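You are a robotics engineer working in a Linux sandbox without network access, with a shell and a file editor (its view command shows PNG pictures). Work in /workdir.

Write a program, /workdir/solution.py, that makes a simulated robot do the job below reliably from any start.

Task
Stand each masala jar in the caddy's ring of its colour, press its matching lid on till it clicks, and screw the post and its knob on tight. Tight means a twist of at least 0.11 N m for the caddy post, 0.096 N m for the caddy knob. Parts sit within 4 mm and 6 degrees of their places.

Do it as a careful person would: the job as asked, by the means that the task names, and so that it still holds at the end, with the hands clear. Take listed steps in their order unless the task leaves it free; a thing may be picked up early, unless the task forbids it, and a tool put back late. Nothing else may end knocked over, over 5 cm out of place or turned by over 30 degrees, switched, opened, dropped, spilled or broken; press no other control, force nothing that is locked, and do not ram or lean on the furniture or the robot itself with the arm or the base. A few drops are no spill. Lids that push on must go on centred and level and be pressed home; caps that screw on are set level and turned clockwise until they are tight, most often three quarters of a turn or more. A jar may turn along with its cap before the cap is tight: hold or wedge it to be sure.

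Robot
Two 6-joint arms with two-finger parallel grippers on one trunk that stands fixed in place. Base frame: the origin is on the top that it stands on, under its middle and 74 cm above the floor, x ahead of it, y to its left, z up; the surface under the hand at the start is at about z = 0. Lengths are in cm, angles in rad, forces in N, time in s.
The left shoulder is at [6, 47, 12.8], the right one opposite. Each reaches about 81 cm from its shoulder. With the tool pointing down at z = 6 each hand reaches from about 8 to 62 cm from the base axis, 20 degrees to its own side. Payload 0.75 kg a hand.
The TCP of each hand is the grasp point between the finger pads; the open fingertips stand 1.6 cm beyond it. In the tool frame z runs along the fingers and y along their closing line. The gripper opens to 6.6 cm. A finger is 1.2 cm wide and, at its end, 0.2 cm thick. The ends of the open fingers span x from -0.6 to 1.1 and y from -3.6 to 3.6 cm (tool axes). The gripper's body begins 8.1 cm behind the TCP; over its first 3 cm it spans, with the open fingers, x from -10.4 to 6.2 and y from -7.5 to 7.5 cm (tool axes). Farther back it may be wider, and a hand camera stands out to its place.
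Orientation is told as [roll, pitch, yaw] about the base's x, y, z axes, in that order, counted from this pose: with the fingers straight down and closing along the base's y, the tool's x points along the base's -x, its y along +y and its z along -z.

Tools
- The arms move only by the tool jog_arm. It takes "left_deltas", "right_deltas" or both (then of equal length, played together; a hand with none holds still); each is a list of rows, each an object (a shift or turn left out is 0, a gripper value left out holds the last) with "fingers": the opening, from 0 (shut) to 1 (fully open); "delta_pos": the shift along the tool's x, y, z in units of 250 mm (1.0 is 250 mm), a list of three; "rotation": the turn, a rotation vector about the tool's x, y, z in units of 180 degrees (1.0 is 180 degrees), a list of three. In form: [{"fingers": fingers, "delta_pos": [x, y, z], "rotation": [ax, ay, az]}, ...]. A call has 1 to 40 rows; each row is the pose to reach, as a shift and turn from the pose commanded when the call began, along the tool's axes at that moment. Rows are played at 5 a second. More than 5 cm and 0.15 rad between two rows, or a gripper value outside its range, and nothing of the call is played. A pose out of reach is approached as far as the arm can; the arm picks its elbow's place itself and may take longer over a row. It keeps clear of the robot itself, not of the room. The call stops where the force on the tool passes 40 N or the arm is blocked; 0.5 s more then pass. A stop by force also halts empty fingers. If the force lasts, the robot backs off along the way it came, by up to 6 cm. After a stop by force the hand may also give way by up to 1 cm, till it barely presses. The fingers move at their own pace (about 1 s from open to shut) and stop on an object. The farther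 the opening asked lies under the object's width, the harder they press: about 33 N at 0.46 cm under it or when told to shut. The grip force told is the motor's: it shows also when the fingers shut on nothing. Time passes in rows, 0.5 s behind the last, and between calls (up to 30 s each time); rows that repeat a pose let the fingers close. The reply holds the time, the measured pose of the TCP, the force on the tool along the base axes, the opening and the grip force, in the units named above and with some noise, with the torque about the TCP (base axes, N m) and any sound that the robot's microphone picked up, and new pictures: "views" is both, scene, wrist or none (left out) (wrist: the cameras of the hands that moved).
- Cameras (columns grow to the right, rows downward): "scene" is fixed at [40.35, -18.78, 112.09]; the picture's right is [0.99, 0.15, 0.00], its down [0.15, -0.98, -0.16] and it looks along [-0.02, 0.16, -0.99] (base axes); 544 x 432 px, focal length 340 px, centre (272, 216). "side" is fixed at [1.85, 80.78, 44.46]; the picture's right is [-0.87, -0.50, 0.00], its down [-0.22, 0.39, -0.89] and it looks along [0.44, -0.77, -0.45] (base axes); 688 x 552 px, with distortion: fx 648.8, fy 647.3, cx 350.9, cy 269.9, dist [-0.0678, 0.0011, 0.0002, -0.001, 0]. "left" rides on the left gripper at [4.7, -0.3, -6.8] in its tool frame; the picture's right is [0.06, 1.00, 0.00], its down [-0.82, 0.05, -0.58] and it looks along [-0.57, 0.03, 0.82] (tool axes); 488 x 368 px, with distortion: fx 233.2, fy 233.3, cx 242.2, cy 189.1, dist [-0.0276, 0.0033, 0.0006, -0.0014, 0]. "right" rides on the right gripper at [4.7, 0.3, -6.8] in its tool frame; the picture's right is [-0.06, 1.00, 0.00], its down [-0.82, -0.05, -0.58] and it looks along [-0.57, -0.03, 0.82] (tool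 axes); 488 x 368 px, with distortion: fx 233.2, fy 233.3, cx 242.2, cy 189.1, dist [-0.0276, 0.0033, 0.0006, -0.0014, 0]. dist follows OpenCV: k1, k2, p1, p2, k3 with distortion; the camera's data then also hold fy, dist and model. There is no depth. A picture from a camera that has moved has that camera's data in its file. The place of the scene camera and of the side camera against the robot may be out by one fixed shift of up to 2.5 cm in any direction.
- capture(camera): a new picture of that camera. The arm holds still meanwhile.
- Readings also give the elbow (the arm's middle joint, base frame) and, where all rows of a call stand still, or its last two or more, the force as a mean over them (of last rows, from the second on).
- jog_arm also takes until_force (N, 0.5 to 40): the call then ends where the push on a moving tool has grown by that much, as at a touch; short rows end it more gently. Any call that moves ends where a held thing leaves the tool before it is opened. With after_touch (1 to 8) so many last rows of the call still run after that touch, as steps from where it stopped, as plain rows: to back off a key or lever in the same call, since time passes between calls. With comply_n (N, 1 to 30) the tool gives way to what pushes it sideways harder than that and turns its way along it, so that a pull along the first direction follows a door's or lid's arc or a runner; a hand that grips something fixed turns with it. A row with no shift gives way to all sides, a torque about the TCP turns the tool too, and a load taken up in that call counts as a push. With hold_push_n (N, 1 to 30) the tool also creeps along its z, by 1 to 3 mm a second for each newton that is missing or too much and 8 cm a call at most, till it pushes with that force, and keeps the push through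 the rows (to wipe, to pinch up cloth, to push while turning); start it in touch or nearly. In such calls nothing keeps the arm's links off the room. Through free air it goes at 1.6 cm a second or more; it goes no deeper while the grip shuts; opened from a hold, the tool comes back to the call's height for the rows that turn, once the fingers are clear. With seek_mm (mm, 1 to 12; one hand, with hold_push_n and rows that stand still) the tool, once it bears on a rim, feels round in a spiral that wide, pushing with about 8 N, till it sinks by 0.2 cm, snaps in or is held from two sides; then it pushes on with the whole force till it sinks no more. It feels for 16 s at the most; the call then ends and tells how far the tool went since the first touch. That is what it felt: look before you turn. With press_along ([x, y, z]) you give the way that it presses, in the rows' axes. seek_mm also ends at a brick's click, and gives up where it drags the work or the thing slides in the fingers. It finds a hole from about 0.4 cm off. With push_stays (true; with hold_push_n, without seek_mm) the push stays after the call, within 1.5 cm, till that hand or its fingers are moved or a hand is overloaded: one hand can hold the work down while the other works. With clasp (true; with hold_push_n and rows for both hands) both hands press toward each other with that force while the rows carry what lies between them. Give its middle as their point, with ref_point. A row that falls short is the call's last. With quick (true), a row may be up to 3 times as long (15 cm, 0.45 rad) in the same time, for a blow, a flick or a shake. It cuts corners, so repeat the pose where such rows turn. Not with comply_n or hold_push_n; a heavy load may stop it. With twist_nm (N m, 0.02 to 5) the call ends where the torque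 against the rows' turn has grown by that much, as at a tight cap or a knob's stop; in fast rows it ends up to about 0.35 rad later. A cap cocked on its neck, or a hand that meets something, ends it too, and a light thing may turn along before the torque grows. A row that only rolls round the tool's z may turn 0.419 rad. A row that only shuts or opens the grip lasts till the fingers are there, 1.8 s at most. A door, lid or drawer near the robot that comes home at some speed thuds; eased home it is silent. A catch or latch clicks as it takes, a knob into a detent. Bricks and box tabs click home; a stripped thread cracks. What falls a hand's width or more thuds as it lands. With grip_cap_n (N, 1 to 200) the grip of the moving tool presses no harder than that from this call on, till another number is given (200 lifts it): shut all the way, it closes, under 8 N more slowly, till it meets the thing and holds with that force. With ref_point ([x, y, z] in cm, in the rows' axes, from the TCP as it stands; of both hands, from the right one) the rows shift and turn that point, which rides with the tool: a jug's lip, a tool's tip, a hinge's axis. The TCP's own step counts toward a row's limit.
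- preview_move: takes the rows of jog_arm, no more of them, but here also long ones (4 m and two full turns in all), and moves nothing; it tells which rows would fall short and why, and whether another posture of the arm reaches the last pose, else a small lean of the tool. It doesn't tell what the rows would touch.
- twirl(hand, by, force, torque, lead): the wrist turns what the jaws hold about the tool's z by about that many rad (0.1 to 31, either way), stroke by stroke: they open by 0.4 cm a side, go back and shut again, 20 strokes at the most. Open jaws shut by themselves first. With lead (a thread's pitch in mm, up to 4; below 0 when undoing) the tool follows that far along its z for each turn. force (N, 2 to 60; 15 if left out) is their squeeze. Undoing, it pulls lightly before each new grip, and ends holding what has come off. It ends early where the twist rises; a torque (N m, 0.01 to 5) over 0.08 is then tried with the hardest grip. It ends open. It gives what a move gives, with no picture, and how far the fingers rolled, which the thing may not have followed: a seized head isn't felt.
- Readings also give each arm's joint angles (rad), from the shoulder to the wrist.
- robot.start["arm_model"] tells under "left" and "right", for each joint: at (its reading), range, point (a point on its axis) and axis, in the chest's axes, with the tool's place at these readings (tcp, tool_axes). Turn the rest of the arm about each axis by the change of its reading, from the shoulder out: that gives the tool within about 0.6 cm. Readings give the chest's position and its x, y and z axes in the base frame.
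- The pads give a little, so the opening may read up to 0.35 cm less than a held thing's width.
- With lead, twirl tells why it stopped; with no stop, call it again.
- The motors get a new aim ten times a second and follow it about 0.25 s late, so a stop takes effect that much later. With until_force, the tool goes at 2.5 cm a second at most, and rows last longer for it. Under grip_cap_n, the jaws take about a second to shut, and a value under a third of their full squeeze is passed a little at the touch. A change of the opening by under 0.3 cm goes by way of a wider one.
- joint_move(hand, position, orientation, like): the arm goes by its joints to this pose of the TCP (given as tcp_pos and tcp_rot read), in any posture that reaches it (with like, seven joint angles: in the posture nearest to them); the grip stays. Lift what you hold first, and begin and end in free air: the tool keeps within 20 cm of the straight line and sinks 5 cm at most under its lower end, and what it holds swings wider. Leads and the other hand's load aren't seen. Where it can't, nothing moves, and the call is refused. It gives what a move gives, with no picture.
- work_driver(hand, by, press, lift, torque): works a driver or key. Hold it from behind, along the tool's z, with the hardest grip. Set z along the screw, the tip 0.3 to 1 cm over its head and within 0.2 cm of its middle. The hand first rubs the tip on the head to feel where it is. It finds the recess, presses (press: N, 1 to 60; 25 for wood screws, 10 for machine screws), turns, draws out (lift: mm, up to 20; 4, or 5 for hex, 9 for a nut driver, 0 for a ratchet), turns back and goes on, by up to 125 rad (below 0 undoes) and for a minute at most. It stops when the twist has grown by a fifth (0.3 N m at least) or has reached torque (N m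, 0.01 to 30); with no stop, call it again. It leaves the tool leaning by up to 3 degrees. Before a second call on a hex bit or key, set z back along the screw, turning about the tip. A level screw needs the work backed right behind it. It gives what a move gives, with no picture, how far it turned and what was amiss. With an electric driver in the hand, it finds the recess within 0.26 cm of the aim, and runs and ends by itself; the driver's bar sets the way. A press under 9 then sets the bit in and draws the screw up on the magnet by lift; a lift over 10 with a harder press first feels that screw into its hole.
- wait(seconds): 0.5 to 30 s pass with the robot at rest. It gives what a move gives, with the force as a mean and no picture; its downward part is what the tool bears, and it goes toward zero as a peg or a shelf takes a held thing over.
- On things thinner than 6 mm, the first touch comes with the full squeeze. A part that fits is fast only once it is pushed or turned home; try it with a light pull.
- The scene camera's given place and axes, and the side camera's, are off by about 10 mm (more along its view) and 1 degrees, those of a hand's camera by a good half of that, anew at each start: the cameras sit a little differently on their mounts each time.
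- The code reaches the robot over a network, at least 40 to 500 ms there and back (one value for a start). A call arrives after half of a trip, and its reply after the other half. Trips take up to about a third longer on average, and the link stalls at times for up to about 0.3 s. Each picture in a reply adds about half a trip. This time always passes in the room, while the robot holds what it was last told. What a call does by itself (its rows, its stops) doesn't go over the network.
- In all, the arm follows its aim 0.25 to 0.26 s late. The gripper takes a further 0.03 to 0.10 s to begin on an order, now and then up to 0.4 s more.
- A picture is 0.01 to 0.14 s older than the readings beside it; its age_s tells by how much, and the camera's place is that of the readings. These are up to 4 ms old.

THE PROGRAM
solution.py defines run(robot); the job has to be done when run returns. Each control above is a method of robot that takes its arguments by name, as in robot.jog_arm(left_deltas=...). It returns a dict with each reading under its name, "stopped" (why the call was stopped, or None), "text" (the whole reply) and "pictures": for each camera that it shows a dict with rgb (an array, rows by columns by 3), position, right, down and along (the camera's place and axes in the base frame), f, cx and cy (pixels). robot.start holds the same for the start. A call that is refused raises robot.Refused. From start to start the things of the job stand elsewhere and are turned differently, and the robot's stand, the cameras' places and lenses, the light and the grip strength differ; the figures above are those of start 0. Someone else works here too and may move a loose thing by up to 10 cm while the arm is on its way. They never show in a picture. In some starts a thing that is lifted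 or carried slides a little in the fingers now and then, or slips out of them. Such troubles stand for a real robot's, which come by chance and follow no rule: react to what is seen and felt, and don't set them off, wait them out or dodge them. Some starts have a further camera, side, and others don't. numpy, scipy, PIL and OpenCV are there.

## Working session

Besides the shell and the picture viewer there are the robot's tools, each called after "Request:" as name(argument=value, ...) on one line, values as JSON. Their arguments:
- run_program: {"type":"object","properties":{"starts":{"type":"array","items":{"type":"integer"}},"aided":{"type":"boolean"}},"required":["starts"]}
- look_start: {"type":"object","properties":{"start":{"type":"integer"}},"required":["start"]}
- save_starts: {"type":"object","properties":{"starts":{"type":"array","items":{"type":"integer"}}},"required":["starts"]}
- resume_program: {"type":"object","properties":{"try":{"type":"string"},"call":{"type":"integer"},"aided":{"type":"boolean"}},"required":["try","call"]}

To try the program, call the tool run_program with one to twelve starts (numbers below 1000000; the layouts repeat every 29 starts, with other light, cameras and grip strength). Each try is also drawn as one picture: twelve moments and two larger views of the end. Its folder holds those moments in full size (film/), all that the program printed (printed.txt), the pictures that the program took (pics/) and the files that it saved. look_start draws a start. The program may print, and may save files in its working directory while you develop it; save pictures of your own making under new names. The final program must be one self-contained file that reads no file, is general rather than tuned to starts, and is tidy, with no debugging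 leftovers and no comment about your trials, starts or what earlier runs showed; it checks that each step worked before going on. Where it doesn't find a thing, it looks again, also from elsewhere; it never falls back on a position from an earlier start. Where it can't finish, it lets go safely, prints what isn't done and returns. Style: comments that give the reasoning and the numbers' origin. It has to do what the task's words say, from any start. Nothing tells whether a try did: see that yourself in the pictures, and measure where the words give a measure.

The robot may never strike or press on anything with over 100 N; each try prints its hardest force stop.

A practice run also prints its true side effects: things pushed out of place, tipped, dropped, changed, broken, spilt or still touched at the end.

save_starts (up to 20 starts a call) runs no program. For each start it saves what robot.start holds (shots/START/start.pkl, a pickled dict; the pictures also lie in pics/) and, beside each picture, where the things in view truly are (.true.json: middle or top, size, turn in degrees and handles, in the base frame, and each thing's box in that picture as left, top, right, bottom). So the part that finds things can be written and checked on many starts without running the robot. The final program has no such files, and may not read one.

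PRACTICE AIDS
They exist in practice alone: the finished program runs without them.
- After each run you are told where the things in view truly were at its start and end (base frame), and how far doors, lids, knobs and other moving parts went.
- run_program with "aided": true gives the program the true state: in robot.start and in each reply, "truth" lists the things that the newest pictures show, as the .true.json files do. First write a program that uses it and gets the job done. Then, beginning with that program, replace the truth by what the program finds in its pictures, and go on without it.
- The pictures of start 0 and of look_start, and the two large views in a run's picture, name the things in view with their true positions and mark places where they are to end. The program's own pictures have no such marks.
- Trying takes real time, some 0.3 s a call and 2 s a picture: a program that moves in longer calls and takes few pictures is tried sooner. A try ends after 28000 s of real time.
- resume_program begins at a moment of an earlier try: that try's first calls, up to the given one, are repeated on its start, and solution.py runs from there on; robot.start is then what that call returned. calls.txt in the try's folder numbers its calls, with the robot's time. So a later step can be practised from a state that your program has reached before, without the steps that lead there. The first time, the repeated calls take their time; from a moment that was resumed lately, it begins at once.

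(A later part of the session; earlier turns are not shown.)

```bash
cd /workdir; sed -n 1,380p src/g_job.py
```

```text
# ---------------------------------------------------------------- looking for things

# Poses from which an arm's camera covers its half of the table: bearing from the shoulder (toward
# the middle), distance, height, turn and lean of the tool.  The elbow stays clear of the walls.
OVERVIEW = [(1.2, 38, 30, -1.2, -0.4), (0.2, 43, 30, -1.6, -0.4), (0.3, 29, 30, -2, -0.4), (0.2, 28, 30, 0, -0.2),
            (0.2, 47, 26, 0, 0), (0, 38, 30, 1.2, -0.4), (-0.2, 28, 30, 2, -0.4), (0.8, 33, 30, 1.6, -0.4)]

# What a way may begin and end with: a rise to get over things, a draw toward the shoulder to get round the card.
RISES, DRAWS = (0, 2, 4, 6, 9, 13, 19), (0, 7, 16)

# For each shape: the height of its seat above what it is mounted on (caddy, jar, caddy, post),
# how far above the seat it first touches, the height of its foot when carried over the caddy,
# and the shape that takes it.
SEATS = {JAR: (1.2, 1.6, 9.8, RING), LID: (5.9, 0.5, 12.2, JAR),
         POST: (1.79, 1.3, 14.3, HUB), KNOB: (10.5, 1.05, 16.0, POST)}
THREADS = {POST: 0.33, KNOB: 0.57}   # how far they sink while they are turned, at 1 mm a turn
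TIGHT = 0.24   # N m: twice what the task asks, as the reading is in doubt by 0.05 and more


class Job:
    def __init__(self, robot):
        self.robot, self.bench = robot, None
        self.arms = [Arm(robot, side) for side in SHOULDER]

    def get_ready(self):
        """Find the caddy, calibrate each arm on it and find the parts."""
        _, place, axes = max((search_caddy(View(self.robot.start["pictures"][camera]), np.array([36, 0, 0]), 21)
                              for camera in ("left", "right", "scene")), key=lambda found: found[0])
        self.arms[1].swing(*self.parking(self.arms[1]))
        for count, arm in enumerate(self.arms * 3):
            place, axes = self.calibrate(arm, place, axes)
            arm.swing(*self.parking(arm))
            arm.parked = True
            if count > 0 and self.align():
                break
        else:
            raise Trouble("the two arms do not agree on where the caddy is")
        self.bench = Bench(self.arms[0].caddy[0])
        finds = []
        for nudge in (0, 1):   # a part that is not known for sure could be knocked over
            left, right = (self.overview(arm, nudge) for arm in self.arms)
            self.bench.wall = find_wall(left + right, self.bench.middle) - 0.5
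            finds += self.finds(self.arms[0], left) + self.finds(self.arms[1], right)
            if self.allot(finds, self.bench.parts) > 0.5:
                break

    def align(self):
        """An arm alone cannot tell the offset of its first joint.  The caddy lies where the two
        arms' distances meet; they must then agree on its turn, or it was moved meanwhile."""
        left, right = (apart(arm.caddy[0], arm.shoulder) for arm in self.arms)
        x, y, _ = SHOULDER["left"]
        across = (right ** 2 - left ** 2) / (4 * y)
        place = np.array([x + np.sqrt(max(left ** 2 - (y - across) ** 2, 0)), across, 0])
        offsets = [bearing(place - arm.shoulder) - bearing(arm.caddy[0] - arm.shoulder) for arm in self.arms]
        turns = [about_z(offset) @ arm.caddy[1] for offset, arm in zip(offsets, self.arms)]
        if np.abs(offsets).max() > 0.1 or abs(bearing(turns[0].T @ turns[1][:, 0])) > 0.03:
            return False
        for arm, offset, axes in zip(self.arms, offsets, turns):
            arm.offsets[0] += offset
            arm.caddy = place + arm.caddy[0] * UP, axes
        return True

    @staticmethod
    def calibrate(arm, place, axes):
        """Calibrate an arm; if that fails, look for the caddy anew, from elsewhere each time."""
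        for twist in (0.4, -0.4, None):
            try:
                arm.calibrate(place, axes)
                return arm.caddy
            except Trouble as trouble:
                if twist is None:
                    raise
                print(f"Looking for the caddy again: {trouble}.")
            arm.offsets, arm.mount = np.zeros(6), arm.given_mount
            yaw = bearing([36, 0, 0] - arm.shoulder)
            view = arm.swing(arm.shoulder * [1, 1, 0] + 42 * heading(yaw) + 28 * UP, tool_axes(yaw + twist, 0.2),
                             look=True)
            _, place, axes = search_caddy(view, np.array([36, 0, 0]), 24)

    def overview(self, arm, nudge=0.0):
        """Views that cover this arm's half of the table."""
        self.use(arm)
        inward, views = -np.sign(arm.shoulder[1]), []
        for direction, distance, height, twist, lean in OVERVIEW:
            yaw = inward * (direction + 0.2 * nudge)
            pose = arm.within_reach(arm.shoulder * [1, 1, 0] + (distance + 5 * nudge) * heading(yaw) + height * UP,
                                    tool_axes(yaw + inward * twist, lean))
            views.append(arm.swing(*pose, look=True) if views else self.travel(arm, *pose, fingers=OPEN, look=True))
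        return views

    def half(self, arm):
        """Two corners of the layer in which things lie on this arm's half of the table."""
        inward = -np.sign(arm.shoulder[1])
        sides = sorted([8 * inward, self.bench.middle[1] - 63 * inward])
        return np.array([3, sides[0], 0.5]), np.array([self.bench.wall, sides[1], 4])

    def finds(self, arm, views):
        """What stands on this arm's half of the table: score, shape, place and colour misses."""
        views = [view.without(self.mounted(arm)) for view in views]
        return [(score, shape, place, colour_misses(views, arm.white, shape, place))
                for score, shape, place in scan(views, list(SEATS), *self.half(arm))
                if score > 0.4 and self.bench.is_table(place)]

    def allot(self, finds, parts):
        """Share out the finds among the parts by shape and colour, each find once; returns the
        weakest score among the parts."""
        finds = [find for find in finds if not any(
            other[0] > find[0] + 0.06 * (other[1] is not find[1]) and apart(other[2], find[2]) < 3 for other in finds)]
        costs = np.full((len(parts), len(finds) + len(parts)), -0.3)   # a part may also stay unfound
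        for i, part in enumerate(parts):
            for j, (score, shape, place, misses) in enumerate(finds):
                miss = misses[COLOURS.index(part.colour)] if part.colour else 0
                fits = shape is part.shape and part.is_like(misses)
                stayed = part.place is not None and apart(part.place, place) < 2
                costs[i, j] = 0.5 * miss - score - 0.2 * stayed + 0.12 * part.blanks_at(place) if fits else 1
        shares = [(parts[i], finds[j]) for i, j in zip(*linear_sum_assignment(costs)) if j < len(finds)]
        for part, (_, _, place, _) in shares:
            part.place, part.axes = place, LEVEL
        return min(find[0] for _, find in shares) if len(shares) == len(parts) > 0 else 0

    def locate(self, arm, views, part, low, high):
        """Find a part that may have fallen, also onto other things; tells whether it shows."""
        shape, hidden = part.shape, self.hiding(self.mounted(arm)[1:])
        guesses = rummage(views, shape, part.colour, low, high, self.bench.could_rest)
        fits = [fit_outline(views, shape.outline, *guess, [0.3, 0.3, 0.3, 0.1, 0.1, 0.1], hidden=hidden)
                for guess in [*guesses, (self.goal_of(arm, part), LEVEL)]]
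        for fit in sorted(fits, key=lambda fit: -fit.support * fit.count * 0.8 ** part.blanks_at(fit.place)):
            if (fit.support > 0.55 + 0.1 * part.blanks_at(fit.place)
                    and fit.count > 25 * shape.radius + 6 * shape.height
                    and self.bench.could_rest(shape, fit.place, fit.axes[:, 2])
                    and part.is_like(colour_misses(views, arm.white, shape, fit.place, fit.axes))):
                part.place, part.axes = fit.place, tipped(fit.axes[:, 2]) if tilt(fit.axes) > 0.1 else LEVEL
                part.fast = shape in THREADS and np.linalg.norm(fit.place - self.goal_of(arm, part)) < 0.8
                return True
        return False

    def search(self, part):
        """Look for a part: from three sides round its last place, then over the whole table, and
        if need be a second time from other poses."""
        last = self.bench.middle if part.place is None else part.place * [1, 1, 0]
        arms = sorted(self.arms, key=lambda arm: apart(arm.shoulder, last))
        part.lost = part.fast = False
        self.use(arms[0])
        views = [self.look_over(arms[0], last, attempt, fingers=OPEN) for attempt in range(3)]
        part.place = None
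        if self.locate(arms[0], views, part, last - [13, 13, 0], last + 13):
            return
        for nudge, arm in itertools.product((0, 1), arms):
            views = self.overview(arm, nudge)
            self.allot(self.finds(arm, views), [p for p in self.bench.parts if p.seat is None and (
                p.place is None or p.stands and p.place[1] * arm.shoulder[1] > 0)])
            if part.place is not None or self.locate(arm, views, part, *self.half(arm)):
                return
        raise Trouble(f"the {part.name} is not to be seen")

    def spot(self, arm, part, view):
        """Measure a part in a close view.  One that stands on the table may have been moved by 13 cm."""
        if part.fast:
            guesses = [self.goal_of(arm, part) + 0.2 * UP] * self.measure_caddy(arm, view)
        elif part.stands:
            others = [p.place for p in self.bench.parts if p is not part and p.place is not None]
            guesses = [place for score, _, place in scan([view], [part.shape], part.place - 13, part.place + 13)[:6]
                       if score > 0.35 and self.bench.is_table(place) and all(apart(place, p) > 2.5 for p in others)]
            guesses = sorted([*guesses, part.place], key=lambda place: apart(place, part.place) > 1.5)
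        else:
            guesses = [part.place]
        for place in guesses:
            fit = self.refit(arm, part, view, place, 0.5)
            # In the card's shadow, only half of the black knob's outline shows.
            if (fit.support > (0.38 if part.shape is KNOB else 0.5) and fit.count > 25
                    and part.is_like(colour_misses([view], arm.white, part.shape, fit.place, fit.axes))):
                part.place, part.axes = fit.place, tipped(fit.axes[:, 2])
                return True
        return False

    def refit(self, arm, part, view, place, doubt):
        """Fit a part to a view, near a place."""
        swing = 0 if part.stands or part.fast else 0.05
        return fit_outline([view], part.shape.outline, place, part.axes, [doubt, doubt, doubt / 2, swing, swing, swing],
                           (8, 6, 5, 4, 3, 2, 2), None if part.stands else self.hiding(self.mounted(arm)[1:]))

    def mounted(self, arm, caddy=None):
        """Shape, place and axes of the caddy's pieces and all that stands in it, as this arm measures them."""
        place, axes = caddy or arm.caddy
        pieces = [(PLATE, np.zeros(3)), (HUB, PLATE.height * UP)] + [(RING, ring + PLATE.height * UP) for ring in RINGS]
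        pieces += [(part.shape, part.seat) for part in self.bench.parts if part.seat is not None]
        return [(shape, place + axes @ seat, axes) for shape, seat in pieces]

    @staticmethod
    def hiding(things):
        """A test of which points some things hide from an eye."""
        def hidden(eye, points):
            covered = np.zeros(len(points), bool)
            for shape, place, axes in things:
                covered |= shape.blocks(axes.T @ (eye - place), (points - place) @ axes, 0.1)
            return covered
        return hidden

    def fit_caddy(self, arm, view, place, axes, in_front):
        """Fit the caddy, with all that is mounted in it, to a view."""
        things, outline = self.mounted(arm, (place, axes)), []
        for own in things:
            points, tangents = own[0].outline(axes.T @ (view.eye - own[1]), 0.4)
            points = own[1] + points @ axes.T
            shown = ~self.hiding([thing for thing in [*things[1:], *in_front] if thing is not own])(view.eye, points)
            outline.append(np.hstack([(points[shown] - place) @ axes, tangents[shown]]))
        outline = np.hsplit(np.vstack(outline), 2)
        return fit_outline([view], lambda eye: outline, place, axes, [0.4, 0.4, 0.2, 0, 0, 0.03], WIDE)

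    def measure_caddy(self, arm, view, in_front=()):
        """Find the caddy in a view, where it was or within 12 cm of there; tells whether it shows."""
        tops = [RING_TOP if self.bench.part(JAR, colour).seat is None else SEATS[JAR][0] + JAR.height
                for colour in COLOURS]
        if arm.load:
            in_front = [(arm.load.shape, view.tcp + view.tool @ arm.foot, view.tool @ arm.load_axes)]
        behind = view.without(in_front)
        maps = colour_maps(behind)
        for moved, k in itertools.product((False, True), range(7)):
            if k == 0:
                place, axes = search_caddy(behind, arm.caddy[0], 12, tops)[1:] if moved else arm.caddy
            # Beyond 5 mm the edges lie outside the search windows, so six places round it are tried too.
            fit = self.fit_caddy(arm, view, place + 0.7 * (k > 0) * heading(k * np.pi / 3), axes, in_front)
            # Its outline is the same every 45 degrees, so the colours have to agree as well.
            colours = ring_score(view, maps, np.tile(fit.place, (8, 1)),
                                 turn(np.arange(8)[:, None] * np.pi / 4 * UP) @ fit.axes, tops)
            if fit.support > 0.45 and fit.count > 30 and colours[0] > 0.6 * colours.max():
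                self.caddy_at(arm, fit.place, fit.axes)
                return True
        return False

    def caddy_at(self, arm, place, axes):
        """Note the caddy's pose.  The other arm keeps its own measure unless the caddy was moved."""
        for other in self.arms:
            if other is arm or apart(other.caddy[0], place) > 0.8 or abs(bearing(other.caddy[1].T @ axes[:, 0])) > 0.04:
                other.caddy = place, axes
        self.bench.caddy = place
        for part in self.bench.parts:
            if part.seat is not None:
                part.place = place + axes @ part.seat

    def look_over(self, arm, place, attempt, **options):
        """A view of a place from well above it; each attempt looks from another side."""
        yaw = bearing(place - arm.shoulder) + (0, 0.9, -0.9)[attempt % 3]
        return self.travel(arm, *self.roomy(arm, place * [1, 1, 0] - 5 * heading(yaw) + 25 * UP, tool_axes(yaw)),
                           look=True, **options)

    def find_caddy(self, arm):
        if not any(self.measure_caddy(arm, self.look_over(arm, arm.caddy[0], attempt)) for attempt in range(3)):
            raise Trouble("the caddy is not to be seen")

    def measure_load(self, arm, view, first=False):
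        """See how the part sits in the fingers now.  It may have slid or swung between the pads,
        but it stays midway between them and square to them."""
        shape = arm.load.shape
        if not arm.holds:
            raise Trouble(f"the {arm.load.name} is not in the fingers, which read {arm.opening} cm")
        own, hidden = arm.own_view(), self.hiding(self.mounted(arm)[1:])
        pinch = shape.pinch * UP   # the fit runs in the tool frame, about the pinched point

        def fit(outline, start, slid, swung, slack, windows=WIDE):
            def centred(eye):
                points, tangents = outline(eye + pinch)
                return points - pinch, tangents

            return fit_outline([own], centred, start.place - slid * view.tool[2], about_y(swung) @ start.axes,
                               [slack[0], 0.02, slack[1], slack[2] / 5, slack[2], 0], windows,
                               lambda eye, points: hidden(view.eye, view.tcp + points @ view.tool.T))

        last = Fit(arm.foot + arm.load_axes @ pinch, arm.load_axes)
        slides = sorted(np.arange(-1, shape.height - shape.pinch + 0.3, 0.5), key=abs)
        if shape in THREADS:
            # The knob's round outline shows no swing; the post's foot does, but not over the hub's rim.
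            best = max((fit(shape.sharp_outline, last, slid, 0, (0.07 if first else 0.02, 0.3, 0)) for slid in slides),
                       key=lambda found: found.support)
            if first and shape is POST:
                best = max((fit(shape.outline, best, 0, swung, (0.1, 0.1, 0.05), WIDE[3:]) for swung in (0, -0.1, 0.1)),
                           key=lambda found: found.support)
        else:
            best = fit(shape.outline, last, 0, 0, (0.01, 0.01, 0.003), (2, 2))
            needed = best.support + (0 if first else 0.1)   # a pose that was measured is not given up lightly
            for swung, slid in itertools.product((0, -0.15, 0.15), slides):
                if best.support < 0.75 or first and swung == slid == 0:
                    moved = fit(shape.outline, last, slid, swung, (0.3, 0.3, 0.1))
                    if moved.support > max(needed, best.support):
                        best = moved
        if best.support < 0.4:
            raise Trouble(f"the {arm.load.name} does not show in the fingers as it should")
        arm.foot, arm.load_axes = best.place - best.axes @ pinch, best.axes
        return shape, view.tcp + view.tool @ arm.foot, view.tool @ arm.load_axes

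    # ------------------------------------------------------------ moving

    @staticmethod
    def parking(arm):
        return arm.shoulder * [1, 1, 0] + [30, 0, 23], tool_axes(0)

    def use(self, arm):
        """Get the other arm out of this one's way (both, for None)."""
        for other in self.arms:
            if other is not arm and not other.parked:
                self.travel(other, *self.parking(other))
            other.parked = other is not arm

    def park(self):
        self.use(None)

    def roomy(self, arm, tcp, axes):
        """The pose nearest to this one that is within reach and has 2 cm of room."""
        poses = [arm.within_reach(tcp + shift, axes)
                 for shift in np.mgrid[-9:10:3, -9:10:3, 0:7:3].reshape(3, -1).T]
        room = self.bench.arm_room(arm, poses, OPEN, None)
        return poses[np.argmax(np.minimum(room, 2) - [0.05 * np.linalg.norm(pose[0] - tcp) for pose in poses])]

    def travel(self, arm, tcp, axes, **options):
        """Go up, across and down, by the least detour that leaves 2 cm of room."""
        if arm.adrift:
            arm.anchor()
        ends = [arm.to_true(*arm.aim), (tcp, axes)]

        def corner(end, rise, draw=0):
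            top, axes = arm.within_reach(end[0] + rise * UP, end[1]) if rise else end
            draw = np.clip(apart(top, arm.shoulder) - 32, 0, draw)   # nearer, the wrist runs out of bend
            return top - draw * heading(bearing(top - arm.shoulder)), axes

        best = (np.inf,)
        for detour in sorted(itertools.product(RISES, RISES, DRAWS, DRAWS), key=sum):
            if best[0] <= 0.03 * sum(detour):
                break
            first, last = map(corner, ends, detour)
            corners = [first, *(corner(*way) for way in zip(ends, detour, detour[2:]) if way[2]), last]
            # The arm follows late and cuts corners, so it stays a row longer in each.
            route = [pose for a, b in zip(corners, corners[1:]) for pose in [a, *arm.arc(a, b)]]
            # 2.5 cm of doubt cover the gaps between rows and the places known only roughly.
            lack = np.maximum(2 - self.bench.arm_room(arm, route, OPEN, arm.load, 2.5, arm.load_points()), 0)
            best = min(best, (np.linalg.norm(lack) + 0.03 * sum(detour), detour, route), key=lambda way: way[0])
        _, detour, route = best
        up, down = ([corner(end, rise / 2)] if rise > 5 else [] for end, rise in zip(ends, detour))
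        return arm.move(*up, route[0], *route, route[-1], *down, (tcp, axes), **options)

    @staticmethod
    def upright(arm, axes):
        """The tool axes nearest to these in which the held part stands upright."""
        return turn(np.cross(axes @ arm.load_axes[:, 2], UP)) @ axes

    # ------------------------------------------------------------ picking up and putting down

    def seat_of(self, part):
        """Where the part's foot belongs, in the caddy's frame."""
        base = self.bench.base(part)
        below = base.seat if base else RINGS[COLOURS.index(part.colour)] if part.colour else np.zeros(3)
        return below + SEATS[part.shape][0] * UP

    def goal_of(self, arm, part):
        return arm.caddy[0] + arm.caddy[1] @ self.seat_of(part)

    def seat_grips(self, arm, part):
        goal = self.goal_of(arm, part)
        if part.shape not in THREADS:
            costs, yaws = grips(self.bench, arm, part, goal, SEATS[part.shape][2] - 1.5 - goal[2])
            return costs + 100 * (LEANS > 0.6), yaws
        costs, yaws = grips(self.bench, arm, part, goal, 3)   # the spare reach is needed for rolling
        return costs + 40 * np.abs(LEANS), yaws   # a leaning wrist is bad at screwing

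    def plan(self, part):
        """The arm, lean and two yaws for the part's next trip, and the waiting spot if it has to
        change hands or grip on the way.  A part keeps its lean from one end of a trip to the other."""
        if part.fast:   # it only has to be gripped again where it is
            _, arm, k, yaws = min(((costs.min(), arm, costs.argmin(), yaws) for arm in self.arms
                                   for costs, yaws in [self.seat_grips(arm, part)]), key=lambda plan: plan[0])
            return arm, LEANS[k], yaws[k], yaws[k], None
        spot = self.bench.free_spot(part)
        picks, seats, waits = ([find(arm) for arm in self.arms] for find in (
            lambda arm: grips(self.bench, arm, part, part.place, 6, part.axes),
            lambda arm: self.seat_grips(arm, part), lambda arm: grips(self.bench, arm, part, spot, 6)))
        second_trip = 2 + min((wait[0] + seat[0]).min() for wait, seat in zip(waits, seats))
        plans = []
        for arm, pick, seat, wait in zip(self.arms, picks, seats, waits):
            for end, extra, place in [(seat, 0, None), (wait, second_trip, spot)]:
```

```bash
cd /workdir; sed -n 380,760p src/g_job.py
```

```text
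            for end, extra, place in [(seat, 0, None), (wait, second_trip, spot)]:
                costs = pick[0] + end[0] + extra
                k = costs.argmin()
                plans.append((costs[k], arm, LEANS[k], pick[1][k], end[1][k], place))
        best = min(plans, key=lambda plan: plan[0])
        if best[0] > 30:
            part.lost = True   # perhaps it was seen wrongly
            raise Trouble(f"no hand can get at the {part.name} and its seat")
        return best[1:]

    def pick(self, arm, part, hold):
        """Grip a part; hold is the tool's axes against it.  Returns False if it is not as planned for."""
        shape, planned, point = part.shape, part.place, pinch_point(part.shape)
        tcp, axes = look_pose(shape, part.place, part.axes @ hold, part.axes)
        view = self.travel(arm, *arm.within_reach(tcp, axes), fingers=OPEN, look=True)
        if not self.spot(arm, part, view):
            view = self.travel(arm, *self.roomy(arm, tcp - 13 * axes[:, 2], axes), look=True)
            if not self.spot(arm, part, view):
                part.miss(planned)
            return False
        if apart(part.place, planned) > 3:
            return False
        axes, over = part.axes @ hold, headroom(shape, part.axes)
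        arm.move(arm.within_reach(*grip_pose(shape, part.place + (over + 1.5) * UP, axes, part.axes)),
                 fingers=gape(shape.width))
        fit = self.refit(arm, part, arm.steer(point, part.pinch + over * UP, axes, look=True), part.place, 0.2)
        if fit.support < 0.33:
            return False
        part.place, part.axes = fit.place, tipped(fit.axes[:, 2])
        arm.centre(point, part.pinch, axes, 0.3)
        arm.steer(point, part.pinch + 0.6 * UP, axes)
        for step in range(2):
            if arm.push < 12 and (step == 0 or arm.at(point)[2] > part.pinch[2] + 0.2):   # 12 N: it bears on something
                arm.steer(point, part.pinch, axes)
        if arm.at(point)[2] > part.pinch[2] + (2.5 if shape is POST else 0.6):   # the post's shaft is long
            part.barred.append(axes)
            raise Trouble(f"the fingers do not get down to the {part.name}")
        arm.centre(point, part.pinch, axes, 0.15, 2)
        self.grip(arm, part)
        near = ARM_BASE + 1.5 + shape.radius - apart(part.place, arm.shoulder)
        if near > 0:   # a part that rubs up along the arm's base would jam
            tcp, axes = arm.to_true(*arm.aim)
            arm.move((tcp + 1.2 * UP + near * heading(bearing(part.place - arm.shoulder)), axes))
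        return True

    @staticmethod
    def grip(arm, part):
        arm.move(fingers=0)
        if abs(arm.opening - part.shape.width) > 0.4:
            part.miss(part.place)
            raise Trouble(f"the fingers shut to {arm.opening} cm, which is not the {part.name}'s width")
        tcp, axes = arm.pose
        arm.load, arm.foot = part, axes.T @ (part.place - tcp) * [1, 0, 1]
        arm.load_axes, part.axes = axes.T @ part.axes, LEVEL

    def let_go(self, arm):
        """Open, draw the fingers clear of the part and look at it."""
        part, shape = arm.load, arm.load.shape
        part.place = arm.at(arm.foot)
        threaded = shape in THREADS   # their height shows best from between the fingers
        close = arm.move(fingers=gape(shape.width), look=threaded)
        arm.load = None
        _, (tcp, axes) = way = arm.rise(shape.height - shape.pinch + 2.5)
        return arm.move(*way, arm.within_reach(tcp - 4 * axes[:, 2], axes), look=not threaded) or close

    def put_down(self, arm, spot, axes):
        """Stand the held part on the table."""
        part = arm.load
        view = self.travel(arm, spot + 3 * UP - axes @ arm.foot, axes, look=True)
        try:
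            self.measure_load(arm, view, first=True)
        except Trouble:   # a part that shows badly is set down as it was gripped
            if not arm.holds:
                raise
        axes = self.upright(arm, axes)
        for gap in (1.0, 0.2, -0.15):
            arm.steer(arm.foot, arm.at(arm.foot) * [1, 1, 0] + gap * UP, axes)
        self.spot(arm, part, self.let_go(arm))

    # ------------------------------------------------------------ mounting

    def base_of(self, arm, part):
        """The mounted thing that takes the part, and all the others that may hide it."""
        shape, things = SEATS[part.shape][3], self.mounted(arm)[1:]
        base = min((thing for thing in things if thing[0] is shape), key=lambda t: apart(t[1], self.goal_of(arm, part)))
        return base, [thing for thing in things if thing is not base]

    def vantage(self, arm, axes):
        """Where to stop with the load so that the camera sees most of what takes it, and from close by."""
        (shape, place, _), others = self.base_of(arm, arm.load)
        over = place * [1, 1, 0] + SEATS[arm.load.shape][2] * UP - axes @ arm.foot
        poses = [arm.within_reach(over + shift, axes) for shift in np.mgrid[-8:9:2, -8:9:2, 0:1].reshape(3, -1).T]
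        rooms = self.bench.arm_room(arm, poses, arm.opening, arm.load, 0, arm.load_points())
        own, scores = arm.own_view(), []
        for (tcp, _), room in zip(poses, rooms):
            eye = tcp + axes @ arm.mount[0]
            points = shape.outline(eye - place, 0.5)[0]
            points = place + points[points[:, 2] > 0.7 * min(shape.height, 9) - 1.5]   # its upper part counts
            load = arm.load.shape, tcp + axes @ arm.foot, axes @ arm.load_axes
            shown = sample(own.clear, own.project((points - tcp) @ axes)) > 0.5
            shown &= ~self.hiding([load, *others])(eye, points)
            scores.append(shown.mean() - 0.02 * apart(tcp, over) - 0.02 * apart(eye, place) - max(1.5 - room, 0))
        for _ in range(arm.load.troubles):   # a new attempt looks from elsewhere
            taken = poses[np.argmax(scores)][0]
            scores = [score - 0.3 * (apart(tcp, taken) < 5) for score, (tcp, _) in zip(scores, poses)]
        return poses[np.argmax(scores)]

    def follow_caddy(self, arm, view):
        """Measure the caddy round the held part.  The trip's plan holds for small changes only."""
        planned, shows = self.goal_of(arm, arm.load), self.measure_caddy(arm, view)
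        if apart(self.goal_of(arm, arm.load), planned) > 2.5:
            raise Trouble("the caddy has been moved")
        return shows

    def bring_over(self, arm, axes):
        """Carry the held part to just above its seat; returns the seat's place and the tool's axes."""
        part = arm.load
        _, entry, carried, _ = SEATS[part.shape]
        view = self.travel(arm, *self.vantage(arm, axes), look=True)
        load = self.measure_load(arm, view, first=True)
        if not self.follow_caddy(arm, view):
            self.find_caddy(arm)
            raise Trouble("the caddy did not show where it was")
        # Jars have 2 mm of play in their rings, so what takes the part is measured by itself.
        (shape, place, _), others = self.base_of(arm, part)
        fit = fit_outline([view], shape.outline, place, LEVEL, [0.2, 0.2, 0.03, 0, 0, 0],
                          (8, 6, 4, 3, 2, 2), self.hiding([*others, load]))
        goal = self.goal_of(arm, part) + (fit.place - place) * [1, 1, 0] * (fit.support > 0.45)
        seat, axes = arm.caddy[1].T @ (goal - arm.caddy[0]), self.upright(arm, axes)
        arm.move(*(arm.within_reach(goal * [1, 1, 0] + height * UP - axes @ arm.foot, axes)
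                   for height in np.linspace(carried, goal[2] + entry + 2, 4)[[0, 0, 1, 2, 3]]))
        for _ in range(3):   # once more if the part has slid on the way down
            foot, view = arm.foot, arm.steer(arm.foot, goal + (entry + 1.1) * UP, axes, look=True)
            self.measure_load(arm, view)
            # The calibration shifts by some millimetres with the posture; the caddy shows by how much.
            if self.follow_caddy(arm, view):
                goal = arm.caddy[0] + arm.caddy[1] @ seat
            axes = self.upright(arm, axes)
            if part.fast or np.linalg.norm(arm.foot - foot) < 0.3:   # a sagging arm can click a lid on early
                break
        arm.steer(arm.foot, goal + (entry + 0.4) * UP, axes)
        arm.centre(arm.foot, goal, axes, 0.06 if part.shape in THREADS else 0.1)
        return goal, axes

    @staticmethod
    def bear_down(arm, over, axes, floor, push=5):
        """Lower the held part in steps of about 4 N till it bears the push, or has passed the floor.
        Each step mends the sideways drift of the one before."""
        for _ in range(7):
            if arm.push < push and arm.at(arm.foot)[2] > floor:
                arm.steer(arm.foot, np.r_[over[:2], arm.at(arm.foot)[2] - 0.5], axes)

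    def stand_jar(self, arm, goal, axes):
        """Lower the jar into its ring; if it meets the rim, lift it and try 1.5 mm to each side."""
        for k in range(5):
            over = goal + 0.15 * (k > 0) * heading(bearing(arm.shoulder - goal) + k * np.pi / 2)
            if k:
                arm.steer(arm.foot, over + (SEATS[JAR][1] + 0.4) * UP, axes)
            self.bear_down(arm, over, axes, goal[2] + 0.15, 7)
            if arm.at(arm.foot)[2] < goal[2] + 0.5:
                return
        raise Trouble(f"the {arm.load.name} rests on its ring's rim")

    def press_lid(self, arm, goal, axes):
        """Press in steps of 2 to 4 N till the click is heard, which takes up to 20 N."""
        arm.steer(arm.foot, goal + 0.15 * UP, axes)
        for _ in range(14):
            if arm.push < 26:
                arm.steer(arm.foot, np.r_[goal[:2], arm.at(arm.foot)[2] - 0.5], axes)
        if not arm.load.fast:
            raise Trouble(f"the {arm.load.name} did not click")

    def find_thread(self, arm, goal, axes):
        """Lower the part onto its stud.  The hole is found within 1 mm only; a part that rests on
        the stud's tip slides in when it is turned to and fro under a light push."""
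        sunk = goal[2] + (SEATS[arm.load.shape][1] + THREADS[arm.load.shape]) / 2   # between tip and thread
        for k in range(18):
            over = goal + 0.06 * np.sqrt(k) * heading(2.4 * k)   # a sunflower spiral, out to 2.5 mm
            arm.centre(arm.foot, over, axes, 0.06, 1)
            self.bear_down(arm, over, axes, sunk)
            if arm.at(arm.foot)[2] < sunk:
                self.bear_down(arm, arm.at(arm.foot), axes, goal[2] - 0.3)
                # It may just have slid in the fingers, and would fall over when they open.
                _, foot, _ = self.measure_load(arm, arm.move(look=True))
                if foot[2] < sunk and apart(foot, goal) < 0.4 and arm.push > 2:
                    arm.load.fast = True
                    return axes
                break
            axes = about_z(-arm.roll(arm.foot, axes, 0.5 if k % 2 else -0.5)) @ axes
        raise Trouble(f"the {arm.load.name} did not find its stud")

    @staticmethod
    def turn_room(arm, point, axes, sense):
        """How far the hand can roll about a point of its frame, clockwise (1) or back (-1)."""
        aim, aim_axes = arm.to_true(*arm.aim)
        pivot, sag, angle = aim + aim_axes @ point, aim_axes @ axes.T, 0.0
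        while angle < 5:
            turned = sag @ about_z(-sense * (angle + 0.1)) @ axes
            pose = pivot - turned @ point, turned
            if arm.stretch(*pose) > 0.2 or sense * inverse(arm.side, *pose)[5] > 2.5:
                break
            angle += 0.1
        return angle

    @staticmethod
    def draw_in(arm, axes):
        """A leaning wrist drags the caddy about with every stroke.  If an upright one cannot reach
        the held part, rather slide the caddy nearer once; a centimetre or two will do."""
        foot = arm.at(arm.foot)
        short = arm.stretch(*grip_pose(arm.load.shape, foot + 0.4 * UP, FINGERS_DOWN))
        if short > 0:
            arm.centre(arm.foot, foot - (short + 0.5) * heading(bearing(foot - arm.shoulder)), axes, 0.2)

    def regrip(self, arm, goal):
        """Open, roll back, see where the part stands and grip it again, with the wrist upright."""
        part, shape, point = arm.load, arm.load.shape, pinch_point(arm.load.shape)
        part.place = arm.at(arm.foot)
        part.place[2] = goal[2] + np.clip(part.place[2] - goal[2], 0.1, THREADS[shape] - 0.1)
        arm.move(fingers=gape(shape.width))
        arm.load, axes = None, tool_axes(bearing(arm.pose[1][:, 1]) - np.pi / 2)
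        pinch = (shape.pinch + 0.4) * UP   # the freed hand sags, and its pads must not miss the knob's head
        axes = about_z(-arm.roll(point, axes, -self.turn_room(arm, point, axes, -1),
                                 (arm.at(point) - part.place - pinch)[2])) @ axes
        fit = fit_close(arm.steer(point, part.place + pinch, axes, look=True), shape, part.place)
        if fit.support < 0.25:
            raise Trouble(f"the {part.name} does not stand on its stud")
        if fit.support > 0.4:
            part.place = fit.place
        self.caddy_at(arm, np.r_[part.place[:2], arm.caddy[0][2]], arm.caddy[1])   # turning drags it a little
        for _ in range(4):
            if abs(arm.at(point) - part.place - pinch)[2] > 0.5 or tilt(-arm.pose[1]) > 0.02:
                arm.steer(point, part.place + pinch, axes)
        arm.centre(point, part.place, axes, 0.08, 3)
        self.grip(arm, part)
        return axes

    def tighten(self, arm, axes):
        """Creep on to the thread's end; returns whether the part is tight, and the tool's axes.

        Over the last half radian the thread's drag grows to 0.17 N m.  At its end the twist jumps
        by 0.25 N m a step, and near 0.45 N m the caddy would turn along although it is pushed down.
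        """
        self.bear_down(arm, arm.at(arm.foot), axes, arm.at(arm.foot)[2] - 0.4)
        twists = []
        while len(twists) < 6 or len(twists) < 20 and np.median(twists[-3:]) > 0.05:
            axes = about_z(-arm.roll(arm.foot, axes, 0.03, rest=3)) @ axes
            twists.append(arm.twist)
            if arm.twist > TIGHT:
                return True, axes
        # The pads may slip first.  On the thin post a weak grip slips early; the knob's twist then
        # finishes it, as that passes through the post's thread as well.
        return sorted(twists)[-4] > (0.09 if arm.load.shape is POST else 0.18), axes

    def screw(self, arm, goal, axes):
        """Turn the part stroke by stroke till its thread begins to drag, then tighten it."""
        part, turned = arm.load, 0
        while turned < 2 * np.pi * THREADS[part.shape] / 0.1 + 25:
            # A hand that pulled up would lighten the caddy, which would then turn along unfelt.
            self.bear_down(arm, arm.at(arm.foot), axes, arm.at(arm.foot)[2] - 0.4, 3.5)
            room = self.turn_room(arm, arm.foot, axes, 1)
            angle = arm.roll(arm.foot, axes, room, room / (2 * np.pi) * 0.1, twist_nm=0.09)   # 1 mm of pitch
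            drags, turned = angle < room or arm.twist > 0.07, turned + max(angle, 2)
            self.draw_in(arm, about_z(-angle) @ axes)
            axes = self.regrip(arm, goal)
            if drags:
                tight, axes = self.tighten(arm, axes)
                if tight:
                    return
        raise Trouble(f"the {part.name} turns without getting tight")

    def check_seat(self, arm, part, view):
        """Measure the part against the caddy, and count it as mounted if it sits as the task asks."""
        for attempt in range(3):
            self.measure_caddy(arm, view, [(part.shape, part.place, LEVEL)])
            others = [thing for thing in self.mounted(arm) if thing[0] is RING or apart(thing[1], part.place) > 3]
            fit = fit_outline([view], part.shape.outline, part.place, LEVEL, [0.2, 0.2, 0.2, 0.05, 0.05, 0],
                              (8, 6, 5, 4, 3, 2, 2), self.hiding(others))
            seat = arm.caddy[1].T @ (fit.place - arm.caddy[0])
            miss = seat - self.seat_of(part)
            if fit.support > 0.4 and np.linalg.norm(miss) < 0.4 and tilt(fit.axes) < np.radians(5):
                part.seat = seat - miss[2] * UP   # its height is better known from what it rests on
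                return
            if attempt < 2:
                yaw = bearing(part.place - arm.shoulder) + (0.6, -0.6)[attempt]
                pose = look_pose(part.shape, part.place + 2 * UP, tool_axes(yaw, 0.25))
                view = self.travel(arm, *self.roomy(arm, *pose), fingers=OPEN, look=True)
        raise Trouble(f"the {part.name} seems to sit {np.linalg.norm(miss):.1f} cm and "
                      f"{np.degrees(tilt(fit.axes)):.0f} degrees off")

    # ------------------------------------------------------------ the whole job

    def trip(self, part):
        """Take a part to its seat, or to where the next trip can take it from."""
        if part.place is None or part.lost:
            self.search(part)
        arm, lean, pick_yaw, end_yaw, spot = self.plan(part)
        self.use(arm)
        arm.errand, arm.lean, planned = part, lean, tool_axes(end_yaw, lean)
        if self.pick(arm, part, tool_axes(pick_yaw, lean)):
            if spot is None or part.fast:
                self.mount(arm, part, planned)
            else:
                self.put_down(arm, spot, planned)
        arm.errand = None

    def mount(self, arm, part, planned):
        if not part.fast:
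            goal, axes = self.bring_over(arm, planned)
            if part.shape in THREADS:
                self.screw(arm, goal, self.find_thread(arm, goal, axes))
            else:
                (self.stand_jar if part.shape is JAR else self.press_lid)(arm, goal, axes)
        elif part.shape in THREADS:
            self.screw(arm, self.goal_of(arm, part), planned)
        self.check_seat(arm, part, self.let_go(arm))

    def recover(self):
        """After a trip that broke off: get the hand up and empty, with its part set down safely."""
        for arm in self.arms:
            if not (part := arm.errand):
                continue
            arm.move()
            if arm.holds and not part.fast:
                arm.move(*arm.rise(np.clip(SEATS[part.shape][2] - arm.at(arm.foot)[2], 0, 3)))   # off its seat
                spot = self.bench.free_spot(part)
                yaw = grips(self.bench, arm, part, spot, 6)[1][np.abs(LEANS - arm.lean).argmin()]
                self.put_down(arm, spot, tool_axes(yaw, arm.lean))
            else:
                if part.fast:
                    part.place, part.axes = self.goal_of(arm, part), LEVEL
                elif arm.load:
                    part.place, part.lost = arm.at(arm.foot), True
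                arm.load = None
                arm.move(fingers=gape(arm.opening))
                arm.move(*arm.rise(np.clip(22 - arm.pose[0][2], 0, 7)))
            arm.errand = None

    def assemble(self):
        order, base = self.order(), self.bench.base
        while due := [part for part in order if part.seat is None and part.trips < 16 and part.troubles < 8
                      and (not base(part) or base(part).seat is not None)]:
            # A part that keeps giving trouble waits till the others of its kind are out of its way.
            part = min(due, key=lambda part: (list(SEATS).index(part.shape), part.troubles // 3))
            part.trips += 1
            try:
                self.recover()
                self.trip(part)
            except Trouble as trouble:
                part.troubles += 1
                print(f"Trying again: {trouble}.")

    def order(self):
        """Jars, lids, post, knob.  The rings that are hardest to reach come first, while a
        leaning hand still has room."""
        place, axes = self.arms[0].caddy
        colours = sorted(COLOURS, key=lambda colour: -min(
            apart(place + axes @ RINGS[COLOURS.index(colour)], shoulder) for shoulder in SHOULDER.values()))
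        return ([self.bench.part(shape, colour) for shape in (JAR, LID) for colour in colours]
                + [self.bench.part(POST), self.bench.part(KNOB)])


def run(robot):
    job = Job(robot)
    for step in (job.get_ready, job.assemble, job.recover, job.park):
        try:
            step()
        except Trouble as trouble:
            print(f"Giving up: {trouble}.")
            if step == job.get_ready:
                print("Not done: all of the job.")
                return
    left = [part.name for part in job.bench.parts if part.seat is None]
    print(f"Not done: {', '.join(left)}." if left else "Done: jars, lids, post and knob are in place.")
```

```bash
cd /workdir; cat src/d_arm.py
```

```text
# ---------------------------------------------------------------- one arm and its camera

OPEN = 6.6   # the gripper's full opening
EASY_REACH, FULL_REACH = 60.15, 60.48   # shoulder to wrist with the elbow still bent by 0.25 and 0.12 rad


class Arm:
    """An arm, driven in true poses: its readings corrected by the calibrated joint offsets."""

    def __init__(self, robot, side):
        self.robot, self.side, self.shoulder = robot, side, SHOULDER[side]
        self.offsets = np.zeros(6)
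        self.reply = robot.start
        self.aim = tcp, axes = self.reading()   # the pose last commanded, in the readings' terms
        self.adrift = False                     # whether that is in doubt
        self.picture = robot.start["pictures"][side]
        first = View(self.picture)
        self.given_mount = self.mount = (axes.T @ (first.eye - tcp), axes.T @ first.axes)
        self.parked = False
        self.errand = self.lean = None   # the part and the lean of its trip, until that has ended well
        self.white = None   # what white looks like to its camera
        self.load = None    # the part in its fingers,
        self.foot = self.load_axes = None   # and that part's foot and axes in the tool frame
        self.caddy = None   # place and axes of the caddy as this arm measures them

    def reading(self):
        return (np.array(self.reply[self.side + "_tcp_pos"]),
                Rotation.from_euler("xyz", self.reply[self.side + "_tcp_rot"]).as_matrix() @ FINGERS_DOWN)

    def to_true(self, tcp, axes):
        return forward(self.side, inverse(self.side, tcp, axes) + self.offsets)

    def to_read(self, tcp, axes):
        """The pose to command, kept inside the joints' ranges: a row that fell short would leave
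        the robot's commanded pose, from which all rows count, unknown."""
        joints = inverse(self.side, *self.within_reach(tcp, axes, FULL_REACH)) - self.offsets
        return forward(self.side, np.clip(joints, JOINT_LOW + 0.04, JOINT_HIGH - 0.04))

    @property
    def pose(self):
        return self.to_true(*self.reading())

    @property
    def opening(self):
        return self.reply[self.side + "_width"]

    @property
    def holds(self):
        return self.load is not None and self.opening > 0.3

    @property
    def push(self):
        """How hard the hand presses down, within about 3 N of friction."""
        return self.reply[self.side + "_force"][2]

    @property
    def twist(self):
        """How hard the hand has last turned clockwise, less the 0.035 N m of its roll joint's friction."""
        return -np.dot(self.reply[self.side + "_ft_torque"], self.reading()[1][:, 2]) - 0.035

    def load_points(self):
        """The rim of the held part's foot in the tool frame, as balls without radius.  A long
        part gets room to slide down."""
        if not self.load:
            return np.zeros((0, 4))
        shape = self.load.shape
        rim = circles(min(shape.pinch + 2.5 - shape.height, 0) * UP[None], shape.radius, 8)[0]
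        return np.c_[self.foot + rim @ self.load_axes.T, np.zeros(8)]

    def mount_view(self, view):
        """Give a view of this arm's camera the place that the calibration says it had."""
        view.tcp, view.tool = forward(self.side, view.joints + self.offsets)
        view.eye, view.axes = view.tcp + view.tool @ self.mount[0], view.tool @ self.mount[1]

    def view(self):
        """The hand camera's picture in the last reply."""
        self.picture = self.reply["pictures"][self.side]
        view = View(self.picture)
        view.joints = inverse(self.side, *self.reading())
        self.mount_view(view)
        view.mask_fingers(view.tcp, view.tool, self.opening)
        return view

    def own_view(self):
        """The last picture with its camera given in the tool frame, and the fingers as they are now."""
        view = View(self.picture)
        view.eye, view.axes = self.mount
        view.mask_fingers(np.zeros(3), LEVEL, self.opening)
        return view

    def match_fingers(self, views):
        """Edges of the open fingers in the mean of some views, where the room blurs away."""
        view = View({**self.picture, "rgb": np.mean([v.rgb for v in views], 0).astype(np.uint8)})
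        view.eye, view.axes = self.given_mount
        points, tangents = finger_outline(self.opening)
        inward = view.normals(points, tangents)[1]
        light = cv2.GaussianBlur(np.minimum(view.lab[..., 0], 30), (0, 0), 1.5)

        def darker_inside(shifts):
            at = view.project(points + shifts[:, None])
            return sum((sample(light, at - gap * inward) - sample(light, at + gap * inward)).mean(1)
                       for gap in (2, 5, 10, 18))

        shift, _ = climb(darker_inside, [0.8, 0.8, 0.8], rounds=9, tries=1500)
        return view, fit_outline([view], lambda eye: (points, tangents), shift, LEVEL,
                                 [1, 1, 1, 0.02, 0.02, 0.02])

    def adjust(self, views, matches, fingers=None):
        """Fit the joint offsets, the camera's mount and the caddy's pose to all edges at once."""
        place, axes = self.caddy
        # What to expect: offsets mostly in the wrist, the mount within 0.6 cm and 0.6 degrees.
        slack = np.r_[np.radians([0.5, 1, 1, 3, 3, 3]), [0.5] * 3, [0.01] * 3, 3, 3, 0.1, 0.2]

        def misses(x):
            self.offsets = x[:6]
            self.mount = (self.given_mount[0] + x[6:9], turn(x[9:12]) @ self.given_mount[1])
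            self.caddy = (place * [1, 1, 0] + x[12:15], about_z(x[15]) @ axes)
            parts = []
            for view, (points, edge, normals) in zip(views, matches):
                self.mount_view(view)
                parts.append(((view.project(self.caddy[0] + points @ self.caddy[1].T) - edge) * normals).sum(1))
            if fingers:
                view, (points, edge, normals) = fingers[0], fingers[1].matches[0]
                view.eye, view.axes = self.mount
                parts.append(3 * ((view.project(points) - edge) * normals).sum(1))
            return np.concatenate(parts + [2 * x / slack])

        best = least_squares(misses, np.zeros(16), x_scale=slack).x
        return np.sqrt(np.mean(misses(best)[:-16] ** 2))

    def steps(self, path, step):
        """One pose for each row along a path, within the rows' limits of shift and turn."""
        last, last_axes = self.aim
        poses = []
        for tcp, axes in path:
            way, swing = np.linalg.norm(tcp - last), turn_vector(last_axes.T @ axes)
            count = int(max(way / step, np.linalg.norm(swing) / 0.148)) + 1
            poses += [(last + share * (tcp - last), last_axes @ turn(share * swing))
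                      for share in np.arange(1, count + 1) / count]
            last, last_axes = tcp, axes
        return poses

    def move(self, *path, fingers=None, step=4.9, rest=0, look=False, **options):
        """Go through true poses, then stand still for `rest` rows; the view there if `look`.

        A stop that the caller has not asked for is trouble.
        """
        poses = self.steps([self.to_read(*pose) for pose in path] or [self.aim], step)
        poses += poses[-1:] * max(rest, 2 * look)   # a picture needs the arm at rest
        grip = {} if fingers is None else {"fingers": float(np.clip(fingers / OPEN, 0, 1))}
        for first in range(0, len(poses), 40):
            (start, start_axes), batch = self.aim, poses[first:first + 40]
            rows = [{"delta_pos": (start_axes.T @ (tcp - start) / 25).tolist(),
                     "rotation": (turn_vector(start_axes.T @ axes) / np.pi).tolist(), **grip}
                    for tcp, axes in batch]
            if look and first + 40 >= len(poses):
                options["views"] = "wrist"
            try:
                self.reply = self.robot.jog_arm(**{self.side + "_deltas": rows}, **options)
            except self.robot.Refused as refusal:
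                raise Trouble(f"the {self.side} arm refused a move: {refusal}") from refusal
            text, stopped = self.reply["text"], self.reply["stopped"]
            if self.errand and self.errand.shape is LID and re.search("heard.*(snap|click)", text):
                self.errand.fast = True   # also if it left the fingers in the same call
            # After a stop or a last row that fell short, the rows count from where the arm has got to.
            short = np.linalg.norm(self.reading()[0] - batch[-1][0]) > 5
            cut = bool(stopped or short or re.search(rf"out of reach.* {len(batch)} \(", text))
            self.aim, self.adrift = self.reading() if cut else batch[-1], self.adrift or cut
            if short and not stopped:
                raise Trouble(f"the {self.side} arm fell short of its aim")
            if stopped and "twist_nm" not in options:
                raise Trouble(f"the {self.side} arm stopped: {stopped}")
        return self.view() if look else None

    def anchor(self):
        """Rows count from the pose last commanded, which after a stop is known only roughly, and
        0.05 rad there are 2 cm across the table.  A joint move, in free air, sets it outright."""
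        self.move(*self.rise(3))
        tcp, axes = self.aim
        with contextlib.suppress(self.robot.Refused):   # it is tried again before the next travel
            self.reply = self.robot.joint_move(
                hand=self.side, position=tcp.tolist(), like=self.reply[self.side + "_joint angles"],
                orientation=Rotation.from_matrix(axes @ FINGERS_DOWN).as_euler("xyz").tolist())
            self.adrift = False

    def arc(self, first, last):
        """Poses from one to another by the joints' straight way, but no higher than a straight line."""
        ends = [inverse(self.side, *first), inverse(self.side, *last)]

        def pose(share):
            tcp, axes = forward(self.side, ends[0] + share * (ends[1] - ends[0]))
            tcp[2] = min(tcp[2], first[0][2] + share * (last[0][2] - first[0][2]))
            return tcp, axes

        shares = np.linspace(0, 1, 11)
        poses = [pose(share) for share in shares]
        rows = np.cumsum([0] + [max(np.linalg.norm(b[0] - a[0]) / 4.4,
                                    np.linalg.norm(turn_vector(a[1].T @ b[1])) / 0.135, 1e-6)
                                for a, b in zip(poses, poses[1:])])
        return [pose(share) for share in np.interp(np.linspace(0, rows[-1], int(rows[-1]) + 2), rows, shares)[1:]]

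    def swing(self, tcp, axes, **options):
        """Go to a pose along an arc; for moves above everything on the table."""
        return self.move(*self.arc(self.to_true(*self.aim), (tcp, axes)), **options)

    def at(self, point):
        """Where a point of the tool frame is now."""
        tcp, axes = self.pose
        return tcp + axes @ point

    def steer(self, point, goal, axes, **options):
        """The soft joints rest some millimetres off their aim: add what `point` of the tool frame
        is missing to `goal`, and what the tool is missing to `axes`.  Up to 3 mm too low are left
        alone, as friction that changes sides would make the arm hunt."""
        if self.load and self.load.fast and self.load.shape is LID:
            return None   # a lid that has clicked on would take its jar along
        aim, aim_axes = self.to_true(*self.aim)
        miss, swing = goal - self.at(point), turn_vector(axes @ self.pose[1].T)
        if np.linalg.norm(swing) > 0.015:   # less than that is lost in the wrist's friction
            axes = turn(0.8 * swing) @ aim_axes
        else:
            axes = aim_axes
        miss = [0.9 * miss[0], 0.9 * miss[1], miss[2] - np.clip(miss[2], 0, 0.3)]
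        return self.move((aim + aim_axes @ point + miss - axes @ point, axes), step=2, **options)

    def centre(self, point, goal, axes, within, tries=4):
        """Steer sideways only, till the point is over the goal; returns how far off it stays."""
        height = self.at(point)[2]
        for _ in range(tries):
            if apart(self.at(point), goal) > within:
                self.steer(point, np.r_[goal[:2], max(height, self.at(point)[2])], axes)
        return apart(self.at(point), goal)

    def roll(self, point, axes, angle, sink=0.0, **options):
        """Turn the tool clockwise about the vertical through a point of its frame; returns the
        angle that it got.  What the aim is set off from `axes`, to make up for sag, stays put."""
        aim, aim_axes = self.to_true(*self.aim)
        pivot, sag, roll = aim + aim_axes @ point, aim_axes @ axes.T, inverse(self.side, *self.reading())[5]

        def pose(share):
            turned = sag @ about_z(-share * angle) @ axes
            return pivot - share * sink * UP - turned @ point, turned

        self.move(*map(pose, np.linspace(0, 1, int(abs(angle) / 0.145) + 2)[1:]), **options)
        share = 1.0
        if self.reply["stopped"]:   # a stop makes the measured pose the aim, so the sag is made up anew
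            share = (inverse(self.side, *self.reading())[5] - roll) / angle
            self.move(pose(share))
        return share * angle

    def stretch(self, tcp, axes, reach=EASY_REACH):
        """How far a pose lies beyond reach (below 0: within it), measured outward."""
        wrist = tcp - axes[:, 2] * HAND - self.shoulder
        return np.hypot(wrist[0], wrist[1]) - np.sqrt(max(reach ** 2 - wrist[2] ** 2, 0))

    def within_reach(self, tcp, axes, reach=EASY_REACH):
        """The pose, drawn toward the shoulder as far as it has to be."""
        outward = heading(bearing(tcp - axes[:, 2] * HAND - self.shoulder))
        return tcp - max(self.stretch(tcp, axes, reach), 0) * outward, axes

    def rise(self, by):
        """Poses that take the fingers straight up, so that their pads hook under nothing.  Where
        the arm is too short for that, the tool leans."""
        tcp, axes = self.pose[0], self.to_true(*self.aim)[1]
        hinge = np.cross(heading(bearing(tcp - self.shoulder)), UP)
        return [(top, turn(hinge * max(self.stretch(top, axes), 0) / HAND) @ axes)
                for top in (tcp + by / 2 * UP, tcp + by * UP)]

    def calibrate(self, place, axes):
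        """Look at the empty caddy with the wrist turned and leant several ways, and adjust."""
        self.caddy, self.offsets, self.mount = (place, axes), np.zeros(6), self.given_mount
        yaw, distance = bearing(place - self.shoulder), apart(place, self.shoulder)
        views, matches = [], []
        # Distance short of the caddy, shift to the left, height, turn and lean of the tool.
        for back, aside, height, twist, lean in [(9, -4, 17.5, 1, 0), (10, 0, 18, 0, 0), (9, 4, 17.5, -1, 0),
                                                 (16, 0, 17, 0, 0.5), (20, 0, 27, 0, 0.2)]:
            tcp = (self.shoulder * [1, 1, 0] + np.clip(distance - back, 36, 51) * heading(yaw)
                   + aside * heading(yaw + np.pi / 2) + height * UP)
            view = self.swing(tcp, tool_axes(yaw + twist, lean), look=True)
            fit = match_rings(view, *self.caddy)
            if fit.support > 0.6 and fit.count > 120:
                views.append(view)
                matches.append(fit.matches[0])
                self.adjust(views, matches)
        if len(views) < 4:
            raise Trouble(f"the {self.side} camera did not find the caddy's rings")
        fingers = self.match_fingers(views)
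        error = self.adjust(views, matches, fingers)
        if fingers[1].support < 0.7 or error > 0.8:
            raise Trouble(f"the {self.side} arm's calibration does not fit its pictures")
        white_ring = circles((RINGS[COLOURS.index("white")] + RING_TOP * UP)[None], 2.0, 24)[0]
        self.white = np.median(seen_colours(views, self.caddy[0] + white_ring @ self.caddy[1].T), 0)
```

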